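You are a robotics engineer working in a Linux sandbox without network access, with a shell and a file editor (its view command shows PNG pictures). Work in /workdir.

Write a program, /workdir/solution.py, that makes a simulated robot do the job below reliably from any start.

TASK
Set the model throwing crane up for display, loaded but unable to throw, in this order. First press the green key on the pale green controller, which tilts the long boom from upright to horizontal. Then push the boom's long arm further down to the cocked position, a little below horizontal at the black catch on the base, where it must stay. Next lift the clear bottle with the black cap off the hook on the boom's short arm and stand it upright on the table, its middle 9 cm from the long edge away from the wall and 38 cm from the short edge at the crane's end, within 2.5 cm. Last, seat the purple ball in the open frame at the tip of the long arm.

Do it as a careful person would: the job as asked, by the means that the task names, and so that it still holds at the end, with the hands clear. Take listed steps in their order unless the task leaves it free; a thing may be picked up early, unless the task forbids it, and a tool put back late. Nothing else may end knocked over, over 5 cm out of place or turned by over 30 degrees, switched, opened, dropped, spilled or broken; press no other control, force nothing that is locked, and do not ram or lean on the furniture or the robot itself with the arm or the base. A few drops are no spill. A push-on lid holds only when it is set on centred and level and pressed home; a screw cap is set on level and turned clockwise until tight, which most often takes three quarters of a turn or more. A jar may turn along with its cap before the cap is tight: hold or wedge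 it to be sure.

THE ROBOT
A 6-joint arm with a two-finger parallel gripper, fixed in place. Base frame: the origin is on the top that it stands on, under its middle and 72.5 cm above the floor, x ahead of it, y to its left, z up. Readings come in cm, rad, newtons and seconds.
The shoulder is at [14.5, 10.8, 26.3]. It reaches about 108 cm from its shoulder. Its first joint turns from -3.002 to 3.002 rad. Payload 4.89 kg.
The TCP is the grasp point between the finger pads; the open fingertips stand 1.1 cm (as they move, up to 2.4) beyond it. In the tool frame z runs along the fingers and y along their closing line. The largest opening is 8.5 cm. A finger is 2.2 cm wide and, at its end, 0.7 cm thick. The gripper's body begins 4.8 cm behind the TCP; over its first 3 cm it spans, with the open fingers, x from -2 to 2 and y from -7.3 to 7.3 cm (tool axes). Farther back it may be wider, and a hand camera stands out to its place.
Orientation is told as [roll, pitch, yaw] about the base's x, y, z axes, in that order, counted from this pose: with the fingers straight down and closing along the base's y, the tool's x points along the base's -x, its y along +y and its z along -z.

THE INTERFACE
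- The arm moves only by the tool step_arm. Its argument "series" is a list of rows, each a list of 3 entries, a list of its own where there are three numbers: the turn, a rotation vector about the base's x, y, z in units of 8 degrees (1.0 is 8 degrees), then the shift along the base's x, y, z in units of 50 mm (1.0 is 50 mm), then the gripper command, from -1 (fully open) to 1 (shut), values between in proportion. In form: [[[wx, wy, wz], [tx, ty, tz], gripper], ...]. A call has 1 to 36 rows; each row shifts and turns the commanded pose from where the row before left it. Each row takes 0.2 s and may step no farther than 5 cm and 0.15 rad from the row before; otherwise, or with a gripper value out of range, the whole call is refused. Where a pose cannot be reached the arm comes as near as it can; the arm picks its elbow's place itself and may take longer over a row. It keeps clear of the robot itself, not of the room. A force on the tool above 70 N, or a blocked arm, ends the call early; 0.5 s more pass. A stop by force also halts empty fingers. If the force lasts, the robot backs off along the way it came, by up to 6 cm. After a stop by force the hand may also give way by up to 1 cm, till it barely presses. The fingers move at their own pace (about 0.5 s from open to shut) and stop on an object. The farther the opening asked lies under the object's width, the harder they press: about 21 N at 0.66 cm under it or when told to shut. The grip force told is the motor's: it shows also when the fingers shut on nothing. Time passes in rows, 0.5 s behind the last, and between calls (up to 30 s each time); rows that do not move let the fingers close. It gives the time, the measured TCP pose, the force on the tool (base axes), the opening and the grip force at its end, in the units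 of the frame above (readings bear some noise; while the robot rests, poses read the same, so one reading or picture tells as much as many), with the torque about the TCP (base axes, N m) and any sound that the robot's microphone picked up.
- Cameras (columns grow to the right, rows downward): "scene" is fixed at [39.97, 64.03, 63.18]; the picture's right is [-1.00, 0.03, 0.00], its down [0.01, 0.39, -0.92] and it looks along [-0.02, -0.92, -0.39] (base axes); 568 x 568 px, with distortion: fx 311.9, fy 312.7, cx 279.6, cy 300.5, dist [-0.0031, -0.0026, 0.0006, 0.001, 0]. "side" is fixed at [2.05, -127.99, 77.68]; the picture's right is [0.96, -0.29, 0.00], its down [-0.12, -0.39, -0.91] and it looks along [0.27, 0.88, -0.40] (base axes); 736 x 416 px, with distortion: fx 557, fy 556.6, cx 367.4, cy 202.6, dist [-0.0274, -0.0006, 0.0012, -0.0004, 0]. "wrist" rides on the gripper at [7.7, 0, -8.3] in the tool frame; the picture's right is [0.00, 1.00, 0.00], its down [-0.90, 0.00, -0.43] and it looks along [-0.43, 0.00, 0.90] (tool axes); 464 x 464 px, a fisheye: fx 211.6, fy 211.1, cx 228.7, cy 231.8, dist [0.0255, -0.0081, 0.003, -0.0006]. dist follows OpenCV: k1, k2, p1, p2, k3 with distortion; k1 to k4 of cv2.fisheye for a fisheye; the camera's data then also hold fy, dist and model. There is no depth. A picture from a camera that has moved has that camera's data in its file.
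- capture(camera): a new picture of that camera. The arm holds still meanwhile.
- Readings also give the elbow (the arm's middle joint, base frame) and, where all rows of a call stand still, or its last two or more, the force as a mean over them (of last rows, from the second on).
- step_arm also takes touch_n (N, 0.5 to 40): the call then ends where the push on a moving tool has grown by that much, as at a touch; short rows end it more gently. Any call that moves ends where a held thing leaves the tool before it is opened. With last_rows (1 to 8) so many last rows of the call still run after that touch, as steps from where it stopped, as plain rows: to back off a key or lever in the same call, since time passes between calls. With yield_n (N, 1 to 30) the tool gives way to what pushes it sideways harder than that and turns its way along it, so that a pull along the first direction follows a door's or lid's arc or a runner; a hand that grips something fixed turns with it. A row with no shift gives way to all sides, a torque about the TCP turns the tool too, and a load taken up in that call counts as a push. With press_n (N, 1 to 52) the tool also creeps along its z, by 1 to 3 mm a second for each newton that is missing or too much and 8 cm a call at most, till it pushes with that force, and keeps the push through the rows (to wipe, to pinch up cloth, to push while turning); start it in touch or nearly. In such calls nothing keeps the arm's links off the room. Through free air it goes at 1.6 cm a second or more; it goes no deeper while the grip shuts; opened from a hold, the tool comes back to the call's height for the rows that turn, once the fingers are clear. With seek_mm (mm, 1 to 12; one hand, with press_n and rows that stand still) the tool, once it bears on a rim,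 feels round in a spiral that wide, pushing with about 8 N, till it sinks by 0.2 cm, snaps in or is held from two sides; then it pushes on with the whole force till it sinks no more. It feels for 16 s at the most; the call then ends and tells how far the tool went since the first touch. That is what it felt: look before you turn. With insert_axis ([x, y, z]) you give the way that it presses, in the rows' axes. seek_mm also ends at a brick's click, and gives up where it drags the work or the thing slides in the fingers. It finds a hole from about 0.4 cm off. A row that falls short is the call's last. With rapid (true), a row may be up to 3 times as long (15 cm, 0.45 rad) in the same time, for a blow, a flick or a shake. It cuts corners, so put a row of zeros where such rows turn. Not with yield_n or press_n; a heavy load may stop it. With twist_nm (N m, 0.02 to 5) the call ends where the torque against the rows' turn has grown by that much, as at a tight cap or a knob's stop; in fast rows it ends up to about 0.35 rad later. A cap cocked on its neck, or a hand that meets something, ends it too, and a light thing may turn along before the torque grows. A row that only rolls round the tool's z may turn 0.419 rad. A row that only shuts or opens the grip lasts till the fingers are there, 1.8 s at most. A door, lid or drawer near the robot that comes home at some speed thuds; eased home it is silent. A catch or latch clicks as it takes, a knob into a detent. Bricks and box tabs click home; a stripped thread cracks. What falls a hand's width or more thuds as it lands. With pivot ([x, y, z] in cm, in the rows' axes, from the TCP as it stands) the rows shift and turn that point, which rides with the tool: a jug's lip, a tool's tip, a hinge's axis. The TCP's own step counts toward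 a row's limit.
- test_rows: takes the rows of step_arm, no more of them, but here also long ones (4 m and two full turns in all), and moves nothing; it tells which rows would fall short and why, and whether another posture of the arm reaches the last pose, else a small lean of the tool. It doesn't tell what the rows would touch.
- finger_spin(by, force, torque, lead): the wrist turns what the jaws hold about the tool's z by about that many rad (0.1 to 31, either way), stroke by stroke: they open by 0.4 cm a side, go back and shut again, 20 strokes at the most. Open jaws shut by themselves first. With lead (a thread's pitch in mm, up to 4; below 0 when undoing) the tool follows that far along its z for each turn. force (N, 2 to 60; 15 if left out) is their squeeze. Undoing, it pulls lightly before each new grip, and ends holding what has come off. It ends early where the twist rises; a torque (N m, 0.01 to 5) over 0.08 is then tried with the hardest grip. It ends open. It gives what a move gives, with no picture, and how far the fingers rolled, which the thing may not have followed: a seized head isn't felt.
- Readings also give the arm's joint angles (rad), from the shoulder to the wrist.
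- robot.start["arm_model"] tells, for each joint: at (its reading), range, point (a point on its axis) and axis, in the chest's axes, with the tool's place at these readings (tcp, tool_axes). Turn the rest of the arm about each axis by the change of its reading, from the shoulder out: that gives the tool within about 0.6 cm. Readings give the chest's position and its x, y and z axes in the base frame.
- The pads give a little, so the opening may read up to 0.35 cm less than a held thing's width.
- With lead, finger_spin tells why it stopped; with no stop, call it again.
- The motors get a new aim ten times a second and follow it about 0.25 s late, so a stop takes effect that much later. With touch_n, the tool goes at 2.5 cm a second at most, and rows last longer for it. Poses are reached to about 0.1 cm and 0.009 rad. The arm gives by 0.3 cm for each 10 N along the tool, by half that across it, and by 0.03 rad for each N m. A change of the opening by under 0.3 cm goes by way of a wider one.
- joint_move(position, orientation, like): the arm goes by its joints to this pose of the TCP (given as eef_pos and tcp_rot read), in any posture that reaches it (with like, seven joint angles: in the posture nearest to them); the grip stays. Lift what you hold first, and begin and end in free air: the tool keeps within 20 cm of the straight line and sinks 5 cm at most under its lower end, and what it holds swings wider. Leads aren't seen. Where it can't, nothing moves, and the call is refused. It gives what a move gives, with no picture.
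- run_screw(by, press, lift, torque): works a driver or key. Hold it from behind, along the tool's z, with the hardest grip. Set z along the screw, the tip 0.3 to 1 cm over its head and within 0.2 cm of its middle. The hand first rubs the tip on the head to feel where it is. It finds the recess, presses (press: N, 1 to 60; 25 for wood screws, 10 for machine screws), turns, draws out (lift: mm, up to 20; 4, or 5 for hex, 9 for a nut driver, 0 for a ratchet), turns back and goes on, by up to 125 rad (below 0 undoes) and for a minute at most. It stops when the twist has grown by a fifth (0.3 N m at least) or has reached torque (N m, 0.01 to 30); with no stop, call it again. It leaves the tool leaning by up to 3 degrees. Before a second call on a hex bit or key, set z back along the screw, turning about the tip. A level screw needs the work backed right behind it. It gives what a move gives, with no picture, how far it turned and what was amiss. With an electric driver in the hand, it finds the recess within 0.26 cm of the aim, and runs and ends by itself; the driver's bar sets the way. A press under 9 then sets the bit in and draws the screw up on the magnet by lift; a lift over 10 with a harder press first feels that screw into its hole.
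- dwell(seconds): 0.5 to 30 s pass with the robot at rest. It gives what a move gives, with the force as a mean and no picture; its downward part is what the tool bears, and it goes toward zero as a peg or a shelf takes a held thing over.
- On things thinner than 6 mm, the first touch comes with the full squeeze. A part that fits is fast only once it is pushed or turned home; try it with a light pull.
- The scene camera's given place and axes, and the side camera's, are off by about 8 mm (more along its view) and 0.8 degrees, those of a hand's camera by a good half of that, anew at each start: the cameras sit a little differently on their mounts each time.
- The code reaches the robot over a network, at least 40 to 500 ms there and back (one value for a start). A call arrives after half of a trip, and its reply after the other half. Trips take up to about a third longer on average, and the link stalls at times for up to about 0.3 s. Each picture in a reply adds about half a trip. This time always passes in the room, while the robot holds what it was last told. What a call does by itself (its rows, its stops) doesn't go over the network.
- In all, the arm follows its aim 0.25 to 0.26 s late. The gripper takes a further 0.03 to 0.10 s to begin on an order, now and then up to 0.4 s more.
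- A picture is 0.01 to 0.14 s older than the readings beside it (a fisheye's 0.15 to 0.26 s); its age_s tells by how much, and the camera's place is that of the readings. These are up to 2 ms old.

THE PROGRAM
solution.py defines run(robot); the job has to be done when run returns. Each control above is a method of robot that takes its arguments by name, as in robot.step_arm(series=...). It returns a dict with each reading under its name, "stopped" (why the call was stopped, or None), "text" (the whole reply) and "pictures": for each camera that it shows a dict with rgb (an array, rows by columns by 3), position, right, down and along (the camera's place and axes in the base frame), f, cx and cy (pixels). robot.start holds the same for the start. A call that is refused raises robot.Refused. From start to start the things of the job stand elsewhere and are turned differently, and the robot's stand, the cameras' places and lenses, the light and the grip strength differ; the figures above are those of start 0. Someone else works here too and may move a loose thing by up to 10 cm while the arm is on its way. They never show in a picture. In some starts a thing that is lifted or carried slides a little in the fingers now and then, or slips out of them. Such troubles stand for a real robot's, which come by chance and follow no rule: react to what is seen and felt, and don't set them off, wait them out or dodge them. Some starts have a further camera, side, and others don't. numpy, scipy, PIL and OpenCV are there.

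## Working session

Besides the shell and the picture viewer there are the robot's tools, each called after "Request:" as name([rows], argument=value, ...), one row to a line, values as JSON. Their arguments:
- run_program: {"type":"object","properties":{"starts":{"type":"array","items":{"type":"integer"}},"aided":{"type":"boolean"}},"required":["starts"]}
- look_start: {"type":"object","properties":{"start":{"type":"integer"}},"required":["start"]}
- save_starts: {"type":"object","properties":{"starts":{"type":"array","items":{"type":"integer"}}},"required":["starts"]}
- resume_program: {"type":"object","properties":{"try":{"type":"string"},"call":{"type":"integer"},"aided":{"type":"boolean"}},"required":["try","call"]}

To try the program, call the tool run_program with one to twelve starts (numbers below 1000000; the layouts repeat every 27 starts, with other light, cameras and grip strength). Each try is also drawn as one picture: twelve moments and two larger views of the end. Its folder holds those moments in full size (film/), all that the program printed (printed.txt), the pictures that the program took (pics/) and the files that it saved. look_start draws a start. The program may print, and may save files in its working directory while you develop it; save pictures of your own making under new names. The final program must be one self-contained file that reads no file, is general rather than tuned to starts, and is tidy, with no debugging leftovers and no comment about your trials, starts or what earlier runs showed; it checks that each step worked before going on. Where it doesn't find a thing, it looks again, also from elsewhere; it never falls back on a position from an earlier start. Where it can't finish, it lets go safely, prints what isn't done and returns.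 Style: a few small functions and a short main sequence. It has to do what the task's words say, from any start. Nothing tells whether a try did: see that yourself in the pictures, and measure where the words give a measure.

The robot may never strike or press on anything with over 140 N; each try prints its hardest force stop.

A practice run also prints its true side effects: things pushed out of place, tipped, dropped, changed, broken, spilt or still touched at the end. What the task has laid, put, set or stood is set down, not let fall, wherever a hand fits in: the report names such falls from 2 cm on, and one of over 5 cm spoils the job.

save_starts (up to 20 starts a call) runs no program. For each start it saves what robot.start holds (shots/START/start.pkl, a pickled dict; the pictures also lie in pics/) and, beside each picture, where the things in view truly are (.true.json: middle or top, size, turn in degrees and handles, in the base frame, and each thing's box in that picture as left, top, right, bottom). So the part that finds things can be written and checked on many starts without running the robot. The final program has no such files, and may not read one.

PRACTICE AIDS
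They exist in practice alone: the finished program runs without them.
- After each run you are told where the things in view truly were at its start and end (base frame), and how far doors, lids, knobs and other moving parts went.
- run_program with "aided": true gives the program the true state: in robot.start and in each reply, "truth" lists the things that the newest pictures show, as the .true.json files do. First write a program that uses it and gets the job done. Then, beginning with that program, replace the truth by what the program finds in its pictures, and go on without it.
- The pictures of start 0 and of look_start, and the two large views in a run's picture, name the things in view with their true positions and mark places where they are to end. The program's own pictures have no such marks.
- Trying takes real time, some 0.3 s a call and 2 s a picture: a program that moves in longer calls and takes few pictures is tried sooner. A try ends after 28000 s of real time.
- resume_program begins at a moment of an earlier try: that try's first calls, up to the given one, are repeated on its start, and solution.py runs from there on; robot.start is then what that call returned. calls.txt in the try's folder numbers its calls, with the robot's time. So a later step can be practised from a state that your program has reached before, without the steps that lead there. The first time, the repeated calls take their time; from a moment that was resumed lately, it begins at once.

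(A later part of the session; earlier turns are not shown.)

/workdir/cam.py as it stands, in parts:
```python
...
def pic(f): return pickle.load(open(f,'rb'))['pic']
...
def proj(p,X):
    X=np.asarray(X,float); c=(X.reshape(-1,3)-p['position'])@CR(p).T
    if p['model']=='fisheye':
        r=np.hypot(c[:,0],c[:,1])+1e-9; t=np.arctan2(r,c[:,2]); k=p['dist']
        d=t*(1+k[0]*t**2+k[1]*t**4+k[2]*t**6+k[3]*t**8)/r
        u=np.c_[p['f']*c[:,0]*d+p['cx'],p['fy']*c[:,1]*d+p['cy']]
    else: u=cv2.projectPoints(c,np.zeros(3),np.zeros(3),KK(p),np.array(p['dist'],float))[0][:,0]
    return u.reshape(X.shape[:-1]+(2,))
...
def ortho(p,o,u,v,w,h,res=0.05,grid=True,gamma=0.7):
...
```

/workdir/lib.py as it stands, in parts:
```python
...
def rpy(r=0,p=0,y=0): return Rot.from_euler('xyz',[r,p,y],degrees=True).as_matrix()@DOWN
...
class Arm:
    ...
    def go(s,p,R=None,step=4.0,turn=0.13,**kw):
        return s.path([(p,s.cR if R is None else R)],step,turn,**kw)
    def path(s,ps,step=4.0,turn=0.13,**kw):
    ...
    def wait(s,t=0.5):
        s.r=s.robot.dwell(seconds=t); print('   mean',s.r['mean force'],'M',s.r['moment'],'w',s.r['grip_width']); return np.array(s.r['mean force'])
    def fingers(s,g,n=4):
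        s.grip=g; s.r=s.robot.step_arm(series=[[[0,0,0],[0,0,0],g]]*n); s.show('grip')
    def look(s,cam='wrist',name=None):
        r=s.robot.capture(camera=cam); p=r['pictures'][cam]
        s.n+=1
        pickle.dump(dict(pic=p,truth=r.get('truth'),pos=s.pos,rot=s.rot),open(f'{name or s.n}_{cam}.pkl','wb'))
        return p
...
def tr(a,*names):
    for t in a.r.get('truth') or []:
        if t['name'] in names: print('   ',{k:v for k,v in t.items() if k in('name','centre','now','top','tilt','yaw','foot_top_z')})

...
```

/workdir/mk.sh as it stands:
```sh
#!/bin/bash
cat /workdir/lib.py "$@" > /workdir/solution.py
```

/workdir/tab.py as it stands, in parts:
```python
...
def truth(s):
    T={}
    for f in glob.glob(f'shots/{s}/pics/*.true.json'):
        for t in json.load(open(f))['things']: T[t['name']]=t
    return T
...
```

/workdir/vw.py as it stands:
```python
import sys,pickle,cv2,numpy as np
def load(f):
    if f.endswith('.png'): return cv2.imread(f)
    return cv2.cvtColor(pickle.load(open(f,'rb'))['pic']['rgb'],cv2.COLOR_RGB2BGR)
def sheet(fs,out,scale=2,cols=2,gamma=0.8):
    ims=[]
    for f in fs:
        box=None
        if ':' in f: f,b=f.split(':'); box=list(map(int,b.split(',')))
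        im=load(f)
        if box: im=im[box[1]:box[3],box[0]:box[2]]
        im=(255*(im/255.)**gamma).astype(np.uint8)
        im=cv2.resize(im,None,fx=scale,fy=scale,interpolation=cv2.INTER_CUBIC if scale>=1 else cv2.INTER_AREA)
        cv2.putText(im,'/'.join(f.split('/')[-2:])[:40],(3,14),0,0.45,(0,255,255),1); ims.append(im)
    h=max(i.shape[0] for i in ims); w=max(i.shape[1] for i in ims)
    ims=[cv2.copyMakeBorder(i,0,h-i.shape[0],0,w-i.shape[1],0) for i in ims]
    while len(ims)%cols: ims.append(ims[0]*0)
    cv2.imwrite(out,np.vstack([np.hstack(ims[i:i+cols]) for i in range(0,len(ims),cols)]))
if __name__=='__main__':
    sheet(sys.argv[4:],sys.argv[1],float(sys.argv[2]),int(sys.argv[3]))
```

Request:
resume_program(try="004_start0", call=71, aided=true)

```text
start 0: the program ran to its end; ended at 126 s after 35 calls; force stops 0; side effects: bottle/cap is still touched; picture: runs/007_start0/film.png
truly, at the start (base frame, cm): level key middle [31.7, -12.3, 4.5], slid to -0.0 (shut 0.0, open 0.2); long boom middle [51.3, -28.9, 25.2], turned to -0.0 degrees (shut 0.0, open 54.0); drinking bottle middle [75.2, -28.9, -8.6], turned 90.0 degrees; grey table middle [16.2, 53.8, -36.2], turned 90.0 degrees; plastic ball middle [53.3, -12.8, 2.6], turned 174.0 degrees; boom ball frame top [22.8, -29.0, 50.4], turned -180.0 degrees; winch string middle [32.5, -29.0, 22.1]; angle sensor cable middle [46.3, -19.3, 8.6]
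truly, at the end (base frame, cm): long boom middle [49.2, -28.9, 14.8], turned to 59.0 degrees (shut 0.0, open 54.0); drinking bottle middle [87.7, -28.9, 14.3], turned 90.0 degrees; grey table middle [16.2, 53.8, -36.2], turned 90.0 degrees; plastic ball middle [53.3, -12.8, 2.6], turned 174.0 degrees; boom ball frame top [12.8, -29.0, 3.4], turned -180.0 degrees; bottle cap middle [88.5, -28.9, 20.8], turned 90.0 degrees; model crane middle [44.7, -26.6, 5.4], turned 90.0 degrees
truly, parts that move: level key slides from 0 (shut) to 2 (open) mm: -0 at the start, -0 to -0 on the way, -0 at the end; long boom turns from 0 (shut) to 54 (open) degrees: -0 at the start, -0 to 59 on the way, 59 at the end; winch crank turns from 0 (shut) to 360 (open) degrees: 706.4 at the start, 706.4 to 706.4 on the way, 706.4 at the end; winch motor pinion turns from 0 (shut) to 360 (open) degrees: 1059.6 at the start, 1059.6 to 1059.6 on the way, 1059.6 at the end; boom catch turns from 0 (shut) to 20 (open) degrees: -0 at the start, -0 to -0 on the way, -0 at the end; up key slides from 0 (shut) to 2 (open) mm: -0 at the start, -0 to -0 on the way, -0 at the end; controller power key slides from 0 (shut) to 2 (open) mm: -0 at the start, -0 to -0 on the way, -0 at the end; arm key slides from 0 (shut) to 2 (open) mm: -0 at the start, -0 to -0 on the way, -0 at the end

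    {'name': 'drinking bottle', 'centre': [79.4, -28.9, 9.6], 'yaw': 90.0, 'tilt': 17, 'foot_top_z': [-4.2, 23.4]}
    {'name': 'bottle cap', 'centre': [82.1, -28.9, 15.7], 'yaw': 90.0, 'tilt': 17, 'foot_top_z': [13.4, 18.0]}
go [ 83.3  -28.9   17.84] t 109.8 pos [83.48, -28.9, 17.86] F [0.6, -0.3, -1.8] w 7.27 20.3 stop  []
   mean [0.21, -0.01, -1.66] M [-0.02, -0.07, -0.01] w 7.27
    {'name': 'long boom', 'centre': [49.1, -28.9, 15.0], 'now': 58.2}
    {'name': 'drinking bottle', 'centre': [79.7, -28.9, 10.5], 'yaw': 90.0, 'tilt': 16, 'foot_top_z': [-3.3, 24.3]}
    {'name': 'bottle cap', 'centre': [82.2, -28.9, 16.6], 'yaw': 90.0, 'tilt': 16, 'foot_top_z': [14.5, 18.8]}
go [ 83.75 -28.9   19.5 ] t 113.1 pos [83.89, -28.96, 19.59] F [-0.4, 0.5, -3.3] w 7.27 20.3 stop  []
   mean [0.04, -0.15, -2.5] M [-0.03, -0.11, -0.04] w 7.27
    {'name': 'long boom', 'centre': [49.2, -28.9, 14.8], 'now': 59.0}
    {'name': 'drinking bottle', 'centre': [80.7, -29.0, 12.0], 'yaw': 90.0, 'tilt': 11, 'foot_top_z': [-1.6, 25.7]}
    {'name': 'bottle cap', 'centre': [82.7, -29.0, 18.3], 'yaw': 90.0, 'tilt': 11, 'foot_top_z': [16.4, 20.3]}
go [ 84.17 -28.9   21.49] t 116.8 pos [84.4, -29.0, 21.55] F [0.1, -0.8, -2.7] w 7.27 20.4 stop  []
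   mean [0.0, 0.19, -2.9] M [0.01, -0.05, -0.03] w 7.27
    {'name': 'long boom', 'centre': [49.2, -28.9, 14.8], 'now': 59.0}
    {'name': 'drinking bottle', 'centre': [81.7, -29.0, 13.7], 'yaw': 90.0, 'tilt': 7, 'foot_top_z': [0.3, 27.2]}
    {'name': 'bottle cap', 'centre': [83.3, -29.0, 20.2], 'yaw': 90.0, 'tilt': 7, 'foot_top_z': [18.5, 21.9]}
go [ 86.46 -28.9   21.9 ] t 120.6 pos [86.6, -28.92, 22.16] F [-1.0, -0.2, -3.0] w 7.27 20.5 stop  []
   mean [-0.2, 0.09, -2.78] M [0.0, -0.02, -0.02] w 7.27
    {'name': 'long boom', 'centre': [49.2, -28.9, 14.8], 'now': 59.0}
    {'name': 'drinking bottle', 'centre': [84.5, -28.9, 14.1], 'yaw': 90.0, 'tilt': 3, 'foot_top_z': [0.9, 27.3]}
    {'name': 'bottle cap', 'centre': [85.6, -28.9, 20.7], 'yaw': 90.0, 'tilt': 3, 'foot_top_z': [19.2, 22.1]}
go [ 89.23 -28.9   22.23] t 124.9 pos [89.44, -28.91, 22.31] F [0.4, -0.2, -2.7] w 7.27 20.4 stop  []
   mean [-0.08, 0.52, -2.95] M [0.0, -0.06, -0.02] w 7.27
    {'name': 'long boom', 'centre': [49.2, -28.9, 14.8], 'now': 59.0}
    {'name': 'drinking bottle', 'centre': [87.7, -28.9, 14.3], 'yaw': 90.0, 'tilt': 0, 'foot_top_z': [1.3, 27.2]}
    {'name': 'bottle cap', 'centre': [88.5, -28.9, 20.8], 'yaw': 90.0, 'tilt': 0, 'foot_top_z': [19.6, 22.1]}
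```

```bash
cd /workdir; R=runs/007_start0; head -22 $R/printed.txt | cut -c1-200; tail -1 $R/calls.txt; python3 vw.py v/a.png 1.3 3 $R/p0_wrist.pkl:50,50,414,414 $R/p1_wrist.pkl:50,50,414,414 $R/l5_wrist.pkl:50,50,414,414;  python3 vw.py v/b.png 2.6 4 $R/p1_side.pkl:500,110,650,320 $R/l1_side.pkl:500,110,650,320 $R/l3_side.pkl:500,110,650,320 $R/l5_side.pkl:500,110,650,320; python3 -c "
import cv2,numpy as np
a,b=cv2.imread('v/a.png'),cv2.imread('v/b.png'); w=max(a.shape[1],b.shape[1])
cv2.imwrite('v/a.png',np.vstack([cv2.copyMakeBorder(i,0,0,0,w-i.shape[1],0) for i in(a,b)]))"
```

```text
go [ 37.5 -28.9  38. ] t 89.7 pos [37.58, -28.75, 37.84] F [-0.7, 0.1, 0.0] w 8.5 0.0 stop  []
go [ 78.  -28.9  36. ] t 92.9 pos [78.15, -28.88, 36.3] F [-0.4, 0.4, 0.3] w 8.5 0.1 stop  []
go [ 84.15 -28.9   28.29] t 94.5 pos [84.23, -28.78, 28.47] F [0.9, 0.0, 0.4] w 8.5 0.1 stop  []
go [ 83.47 -28.9   15.97] t 101.5 pos [83.67, -28.94, 16.11] F [-0.4, -0.4, 0.1] w 8.5 0.1 stop  []
   mean [0.11, -0.11, -0.09] M [-0.01, 0.01, 0.02] w 8.5
    {'name': 'long boom', 'centre': [48.9, -28.9, 15.7], 'now': 53.9}
    {'name': 'drinking bottle', 'centre': [79.7, -28.9, 9.0], 'yaw': 90.0, 'tilt': 17, 'foot_top_z': [-4.8, 22.8]}
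    {'name': 'bottle cap', 'centre': [82.4, -28.9, 15.1], 'yaw': 90.0, 'tilt': 17, 'foot_top_z': [12.8, 17.3]}
grip t 104.5 pos [83.68, -28.93, 16.15] F [0.6, -0.5, -0.7] w 7.27 20.2 stop  []
   mean [0.08, 0.07, 0.24] M [0.0, 0.03, 0.0] w 7.27
    {'name': 'long boom', 'centre': [48.9, -28.9, 15.8], 'now': 53.9}
    {'name': 'drinking bottle', 'centre': [79.6, -28.9, 9.0], 'yaw': 90.0, 'tilt': 18, 'foot_top_z': [-4.9, 22.8]}
    {'name': 'bottle cap', 'centre': [82.4, -28.9, 15.0], 'yaw': 90.0, 'tilt': 18, 'foot_top_z': [12.7, 17.3]}
go [ 83.27 -28.9   16.77] t 107.0 pos [83.44, -28.9, 16.83] F [1.0, 0.2, -1.9] w 7.27 20.3 stop  []
   mean [0.39, -0.03, -1.86] M [0.0, -0.05, 0.01] w 7.27
    {'name': 'long boom', 'centre': [49.0, -28.9, 15.4], 'now': 55.6}
    {'name': 'drinking bottle', 'centre': [79.4, -28.9, 9.6], 'yaw': 90.0, 'tilt': 17, 'foot_top_z': [-4.2, 23.4]}
    {'name': 'bottle cap', 'centre': [82.1, -28.9, 15.7], 'yaw': 90.0, 'tilt': 17, 'foot_top_z': [13.4, 18.0]}
go [ 83.3  -28.9   17.84] t 109.8 pos [83.48, -28.9, 17.86] F [0.6, -0.3, -1.8] w 7.27 20.3 stop  []
   mean [0.21, -0.01, -1.66] M [-0.02, -0.07, -0.01] w 7.27
    {'name': 'long boom', 'centre': [49.1, -28.9, 15.0], 'now': 58.2}
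    {'name': 'drinking bottle', 'centre': [79.7, -28.9, 10.5], 'yaw': 90.0, 'tilt': 16, 'foot_top_z': [-3.3, 24.3]}
106 126.1 s capture
```

View /workdir/v/a.png

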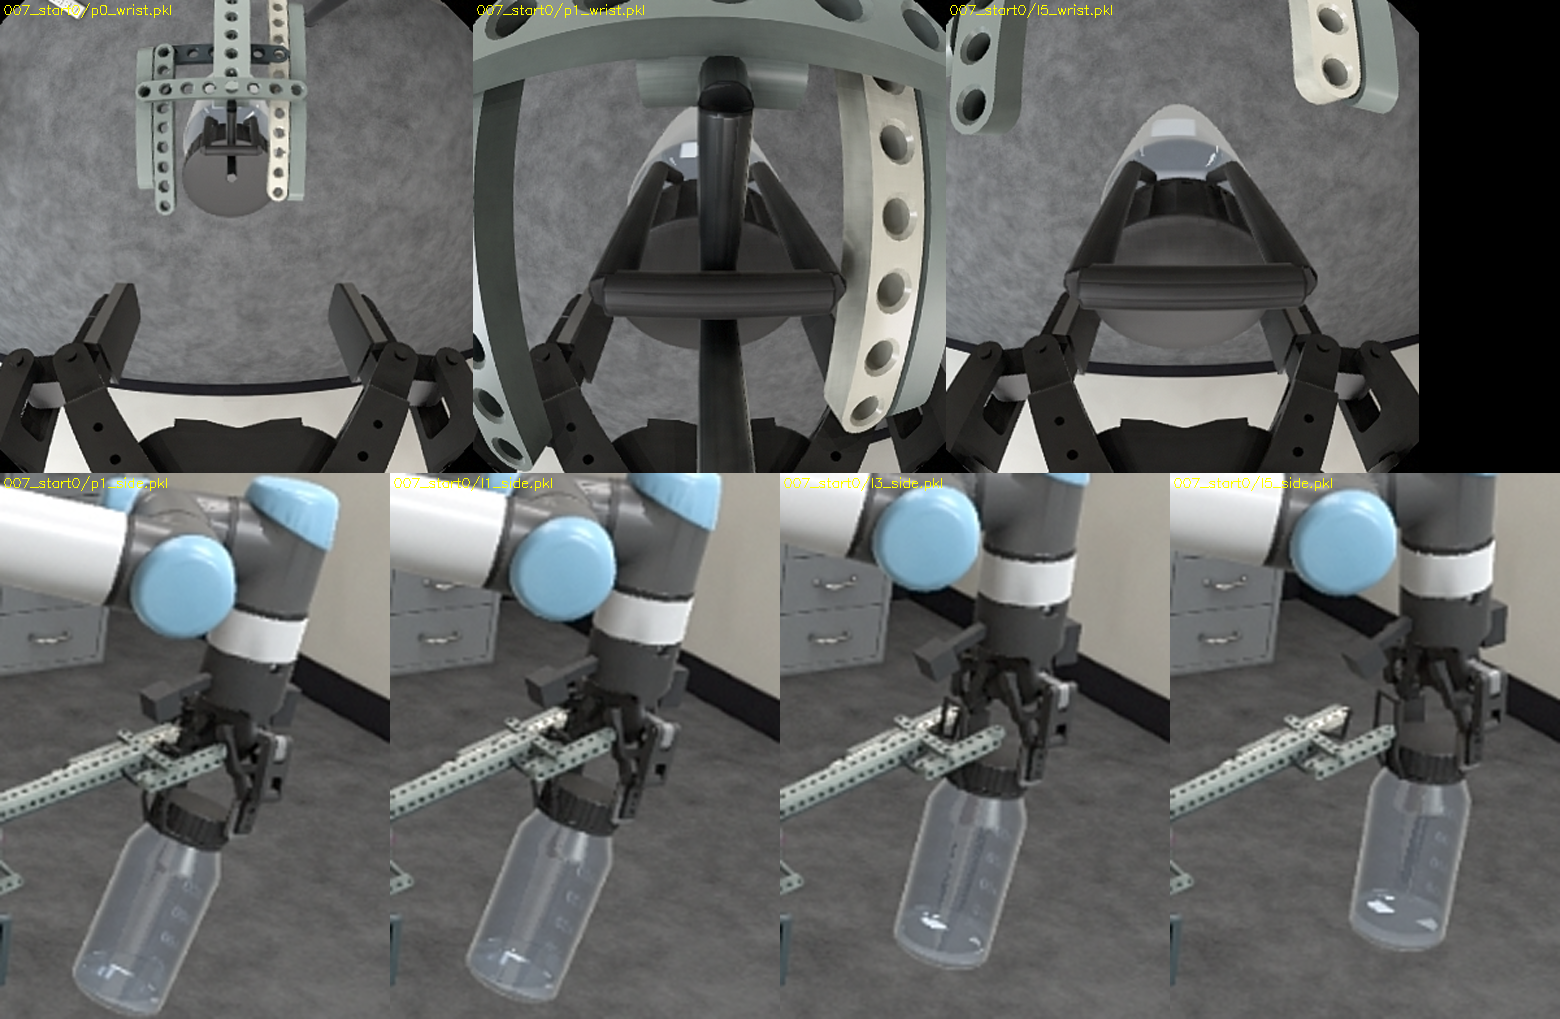

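```bash
cd /workdir; cat > e6.py <<'E'
def run(robot):
    a=Arm(robot); a.grip=1
    R=a.cR.copy(); p=a.cp.copy()
    a.path([(p+[-2,14,2],R),([70,0.8,24.3],R),([48.0,0.8,24.3],R)],step=2)
    a.wait(); tr(a,'drinking bottle','bottle cap'); a.look(name='s0')
    a.go([48,0.8,19],step=0.15,touch_n=2.5); a.wait(); tr(a,'drinking bottle','bottle cap')
    a.fingers(-1); a.go(a.cp+[0,0,12],step=1.5); a.look(name='s1'); a.wait(); tr(a,'drinking bottle','bottle cap')
    a.go([40,-20,36],rpy(0,0,-45)); a.look(name='s2')
    a.go([25,-29,28],rpy(0,0,-90)); a.look(name='f0')
    a.go([22,-29,20],rpy(0,0,0)); a.look(name='f1'); a.look('side',name='f1')
    a.go([22,-29,24],rpy(0,0,-90))
    a.go([16,-29,22],rpy(0,0,-180)); a.look(name='f2'); a.look('side',name='f2')
    a.go([25,-29,32],rpy(0,0,-90))
    a.go([53.3,-12.8,36],rpy(0,0,90-180)); a.look(name='s3')
E
./mk.sh e6.py
```

```text
(no output)
```

Request:
resume_program(try="007_start0", call=106, aided=true)

```text
start 0: the program ran to its end; ended at 170 s after 23 calls; force stops 0; side effects: none; picture: runs/008_start0/film.png
truly, at the start (base frame, cm): level key middle [31.7, -12.3, 4.5], slid to -0.0 (shut 0.0, open 0.2); long boom middle [51.3, -28.9, 25.2], turned to -0.0 degrees (shut 0.0, open 54.0); drinking bottle middle [75.2, -28.9, -8.6], turned 90.0 degrees; grey table middle [16.2, 53.8, -36.2], turned 90.0 degrees; plastic ball middle [53.3, -12.8, 2.6], turned 174.0 degrees; boom ball frame top [22.8, -29.0, 50.4], turned -180.0 degrees; winch string middle [32.5, -29.0, 22.1]; angle sensor cable middle [46.3, -19.3, 8.6]
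truly, at the end (base frame, cm): level key middle [31.7, -12.3, 4.5], slid to -0.0 (shut 0.0, open 0.2); long boom middle [49.2, -28.9, 14.8], turned to 59.0 degrees (shut 0.0, open 54.0); drinking bottle middle [46.2, 0.9, 12.9], turned 90.0 degrees; grey table middle [16.2, 53.8, -36.2], turned 90.0 degrees; plastic ball middle [53.3, -12.8, 2.6], turned 174.0 degrees; boom ball frame top [12.8, -29.0, 3.4], turned -180.0 degrees; bottle cap middle [47.0, 0.9, 19.5], turned 90.0 degrees; angle sensor cable middle [46.3, -19.3, 8.6]; winch motor pinion middle [38.6, -25.1, 5.0], turned to 1059.6 degrees (shut 0.0, open 360.0); model crane middle [44.7, -26.6, 5.4], turned 90.0 degrees; winch motor cable middle [41.3, -20.0, 2.0]; arm key middle [31.0, -9.7, 4.5], slid to -0.0 (shut 0.0, open 0.2); throw key middle [30.3, -7.2, 4.5], slid to -0.0 (shut 0.0, open 0.2); winch crank middle [34.8, -29.1, 4.9], turned to 706.4 degrees (shut 0.0, open 360.0); crane controller middle [30.2, -11.2, 2.2], turned 106.0 degrees; winch string middle [32.0, -28.8, 4.4]
truly, parts that move: level key slides from 0 (shut) to 2 (open) mm: -0 at the start, -0 to -0 on the way, -0 at the end; long boom turns from 0 (shut) to 54 (open) degrees: -0 at the start, -0 to 59 on the way, 59 at the end; winch crank turns from 0 (shut) to 360 (open) degrees: 706.4 at the start, 706.4 to 706.4 on the way, 706.4 at the end; winch motor pinion turns from 0 (shut) to 360 (open) degrees: 1059.6 at the start, 1059.6 to 1059.6 on the way, 1059.6 at the end; boom catch turns from 0 (shut) to 20 (open) degrees: -0 at the start, -0 to -0 on the way, -0 at the end; up key slides from 0 (shut) to 2 (open) mm: -0 at the start, -0 to -0 on the way, -0 at the end; controller power key slides from 0 (shut)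 to 2 (open) mm: -0 at the start, -0 to -0 on the way, -0 at the end; arm key slides from 0 (shut) to 2 (open) mm: -0 at the start, -0 to -0 on the way, -0 at the end
go [48.   0.8 24.3] t 133.3 pos [48.09, 0.69, 24.3] F [0.2, -0.1, -2.6] w 7.25 20.4 stop  []
   mean [0.11, 0.11, -2.85] M [0.02, -0.02, 0.05] w 7.25
    {'name': 'drinking bottle', 'centre': [46.4, 0.7, 16.2], 'yaw': 90.0, 'tilt': 0, 'foot_top_z': [3.3, 29.2]}
    {'name': 'bottle cap', 'centre': [47.2, 0.7, 22.8], 'yaw': 90.0, 'tilt': 0, 'foot_top_z': [21.5, 24.1]}
go [48.   0.8 19. ] t 139.9 pos [47.97, 0.87, 21.03] F [-0.4, 0.9, -2.7] w 7.25 20.3 stop stopped in row 24: the force on the tool changed by as much as was ask []
   mean [-0.28, 0.06, -2.37] M [0.02, 0.0, 0.0] w 7.25
    {'name': 'drinking bottle', 'centre': [46.2, 0.9, 13.0], 'yaw': 90.0, 'tilt': 0, 'foot_top_z': [0.0, 25.9]}
    {'name': 'bottle cap', 'centre': [47.0, 0.9, 19.5], 'yaw': 90.0, 'tilt': 0, 'foot_top_z': [18.3, 20.8]}
grip t 142.5 pos [48.04, 0.83, 20.99] F [0.2, 0.1, -0.4] w 8.53 0.1 stop  []
go [47.97  0.87 33.03] t 145.1 pos [48.04, 0.8, 32.95] F [-0.3, -0.3, -0.2] w 8.53 0.1 stop  []
   mean [-0.29, 0.22, -0.12] M [-0.03, 0.01, -0.01] w 8.53
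    {'name': 'drinking bottle', 'centre': [46.2, 0.9, 12.9], 'yaw': 90.0, 'tilt': 0, 'foot_top_z': [0.0, 25.8]}
    {'name': 'bottle cap', 'centre': [47.0, 0.9, 19.5], 'yaw': 90.0, 'tilt': 0, 'foot_top_z': [18.3, 20.8]}
go [ 40 -20  36] t 148.6 pos [40.04, -19.94, 36.06] F [0.1, 0.3, -0.1] w 8.53 0.0 stop  []
go [ 25 -29  28] t 151.1 pos [25.01, -29.07, 27.91] F [0.1, -1.5, -0.5] w 8.53 0.0 stop  []
go [ 22 -29  20] t 154.8 pos [22.17, -29.11, 20.08] F [-0.2, -0.1, 0.2] w 8.53 0.0 stop  []
go [ 22 -29  24] t 158.6 pos [22.0, -29.04, 24.07] F [0.4, -0.7, -0.3] w 8.53 0.1 stop  []
go [ 16 -29  22] t 162.2 pos [16.1, -29.06, 22.12] F [-0.5, 0.7, -0.9] w 8.53 0.0 stop  []
go [ 25 -29  32] t 166.1 pos [25.03, -28.87, 32.07] F [0.1, 0.4, 0.3] w 8.53 0.0 stop  []
go [ 53.3 -12.8  36. ] t 169.6 pos [53.24, -12.87, 35.97] F [-0.1, 0.0, 0.2] w 8.53 0.0 stop  []
```

```bash
cd /workdir; R=runs/008_start0; python3 vw.py v/a.png 1.15 3 $R/s1_wrist.pkl $R/s2_wrist.pkl $R/f0_wrist.pkl $R/f1_wrist.pkl $R/f2_wrist.pkl $R/f2_side.pkl:100,0,564,416
```

```text
(no output)
```

View /workdir/v/a.png

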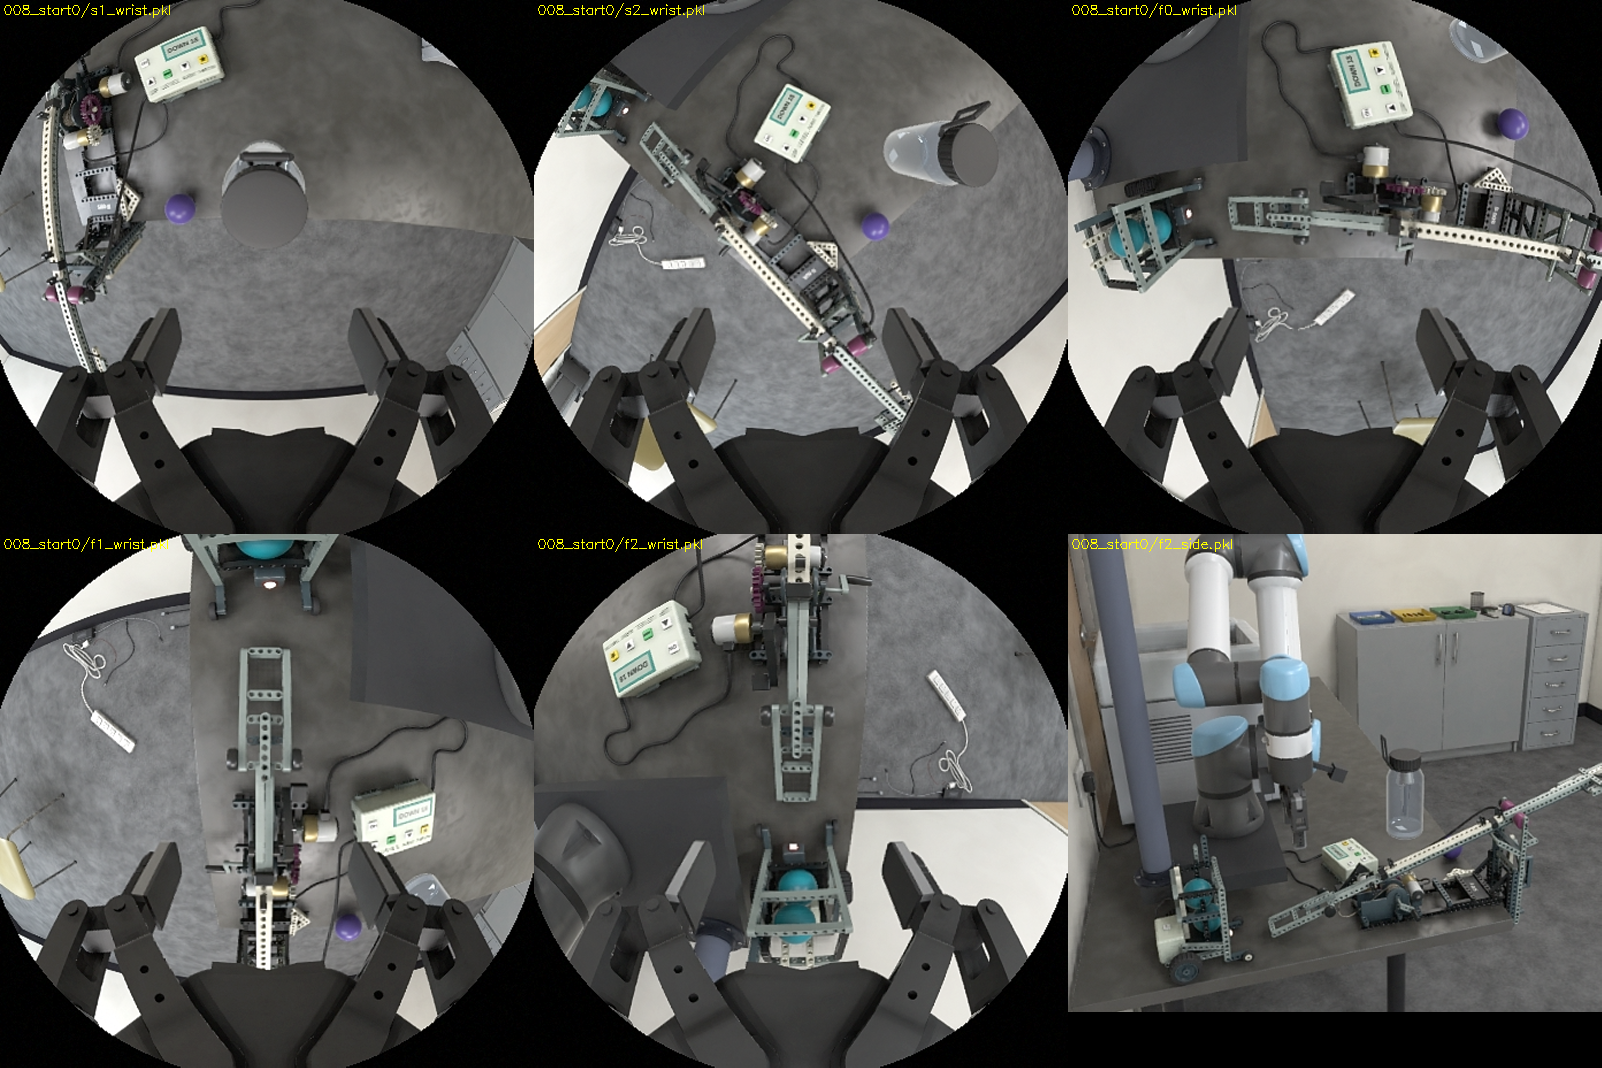

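```bash
cd /workdir; cat > t4.py <<'E'
from cam import *
from tab import truth
R='runs/008_start0/'
f0,f1,f2,s1,s2=[pic(R+n+'_wrist.pkl') for n in('f0','f1','f2','s1','s2')]
c,s=np.cos(np.radians(18.6)),np.sin(np.radians(18.6))
ims=[ortho(h,np.array((12.8,-29-6,3.4))-5*np.array((c,0,s)),(0,1,0),(c,0,s),12,18,0.035) for h in(f0,f1,f2)]
sd=pic(R+'f2_side.pkl')
b=ortho(sd,(-20,-29,32),(1,0,0),(0,0,-1),45,36,0.07)
h=min(ims[0].shape[0],b.shape[0])
cv2.imwrite('v/a.png',np.hstack([i[:h] for i in ims+[b]]))
for st in range(27):
    p=pickle.load(open(f'shots/{st}/start.pkl','rb'))['pictures']['wrist']; T=truth(st)
    im=p['rgb'].astype(float); med=np.median(im[100:300,100:364].reshape(-1,3),0)
    o=np.array(T['long boom']['pivot'])
    def col(X): u=proj(p,np.array(X)); return cv2.getRectSubPix(p['rgb'],(3,3),tuple(u)).reshape(-1,3).mean(0)
    print(st,med,'ball',np.round(col(T['plastic ball']['centre'])/med,2),'mag',np.round(col(o+[0,2.4,0])/med,2),'key',np.round(col(o+[-27.7,16.6,-13.4])/med,2),'box',np.round(col(o+[-29.5,15.6,-13.7])/med,2))
E
python3 t4.py
```

```text
0 [87. 87. 87.] ball [1.07 0.92 1.65] mag [1.6  0.95 1.32] key [1.2  1.84 1.28] box [2.47 2.52 2.32]
1 [110. 103.  92.] ball [1.24 1.1  1.94] mag [1.52 1.05 1.36] key [1.95 2.25 1.98] box [2.32 2.48 2.42]
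2 [79. 79. 77.] ball [1.21 1.05 1.82] mag [1.59 1.13 1.38] key [1.55 2.09 1.56] box [2.58 2.67 2.42]
3 [92. 94. 90.] ball [1.05 0.88 1.72] mag [1.39 0.87 1.16] key [0.98 1.54 1.02] box [2.47 2.57 2.36]
4 [79. 90. 96.] ball [1.26 1.11 1.91] mag [0.72 0.43 0.6 ] key [1.93 2.21 1.88] box [2.45 2.49 2.29]
5 [80. 81. 80.] ball [1.14 0.98 1.78] mag [1.57 1.03 1.33] key [1.89 2.27 1.86] box [2.58 2.72 2.48]
6 [74. 77. 74.] ball [0.82 0.64 1.44] mag [0.71 0.39 0.53] key [1.02 1.07 0.94] box [1.86 2.05 1.88]
7 [60. 64. 64.] ball [0.95 0.77 1.55] mag [1.15 0.59 0.91] key [1.63 1.76 1.63] box [1.5  1.62 1.54]
8 [78. 78. 78.] ball [0.79 0.64 1.33] mag [0.34 0.25 0.3 ] key [1.77 2.1  1.76] box [2.3  2.49 2.31]
9 [56. 59. 58.] ball [0.97 0.8  1.59] mag [0.2 0.2 0.2] key [2.45 2.6  2.28] box [2.59 2.69 2.44]
10 [65. 67. 67.] ball [1.19 1.03 1.82] mag [1.36 0.78 1.09] key [1.73 2.16 1.72] box [2.6  2.64 2.43]
11 [85. 85. 85.] ball [0.87 0.69 1.52] mag [1.16 0.63 0.92] key [1.79 2.14 1.76] box [2.29 2.47 2.29]
12 [62. 66. 64.] ball [0.9  0.74 1.59] mag [0.72 0.5  0.63] key [2.19 2.42 2.08] box [2.62 2.68 2.45]
13 [78. 76. 73.] ball [1.02 0.85 1.64] mag [1.82 1.48 1.67] key [2.27 2.46 2.18] box [2.51 2.66 2.43]
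14 [56. 55. 53.] ball [1.4  1.26 2.04] mag [1.37 0.83 1.14] key [2.37 2.61 2.3 ] box [2.54 2.61 2.38]
15 [79. 80. 75.] ball [0.93 0.76 1.58] mag [0.87 0.45 0.66] key [1.39 1.84 1.39] box [2.53 2.61 2.41]
16 [81. 78. 72.] ball [0.99 0.82 1.65] mag [1.39 0.99 1.24] key [1.64 2.16 1.65] box [2.7  2.83 2.61]
17 [47. 47. 46.] ball [0.84 0.71 1.41] mag [0.48 0.51 0.48] key [1.96 2.39 1.91] box [2.79 2.89 2.62]
18 [63. 64. 61.] ball [1.16 0.99 1.85] mag [1.63 1.08 1.41] key [1.28 1.83 1.3 ] box [2.64 2.7  2.49]
19 [77. 75. 72.] ball [1.44 1.25 2.22] mag [1.83 1.37 1.65] key [2.42 2.62 2.36] box [2.4  2.63 2.35]
20 [114. 110. 110.] ball [1.26 1.12 1.88] mag [1.68 1.1  1.45] key [1.55 2.01 1.62] box [2.23 2.31 2.22]
21 [69. 70. 68.] ball [1.18 1.01 1.83] mag [1.33 1.28 1.31] key [1.9  2.27 1.87] box [2.54 2.67 2.42]
22 [61. 61. 57.] ball [1.12 0.99 1.79] mag [1.21 0.7  0.99] key [1.69 2.23 1.72] box [2.72 2.84 2.62]
23 [71. 67. 63.] ball [0.97 0.79 1.69] mag [1.08 0.58 0.86] key [1.04 1.65 1.07] box [2.65 2.78 2.54]
24 [70. 71. 73.] ball [0.89 0.72 1.55] mag [1.33 0.65 1.02] key [1.85 2.21 1.81] box [2.29 2.5  2.26]
25 [70. 70. 65.] ball [0.72 0.57 1.31] mag [0.61 0.61 0.61] key [2.26 2.45 2.16] box [2.67 2.76 2.56]
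26 [103. 110. 112.] ball [0.91 0.74 1.57] mag [1.41 0.86 1.18] key [1.66 2.02 1.65] box [2.46 2.32 2.27]
```

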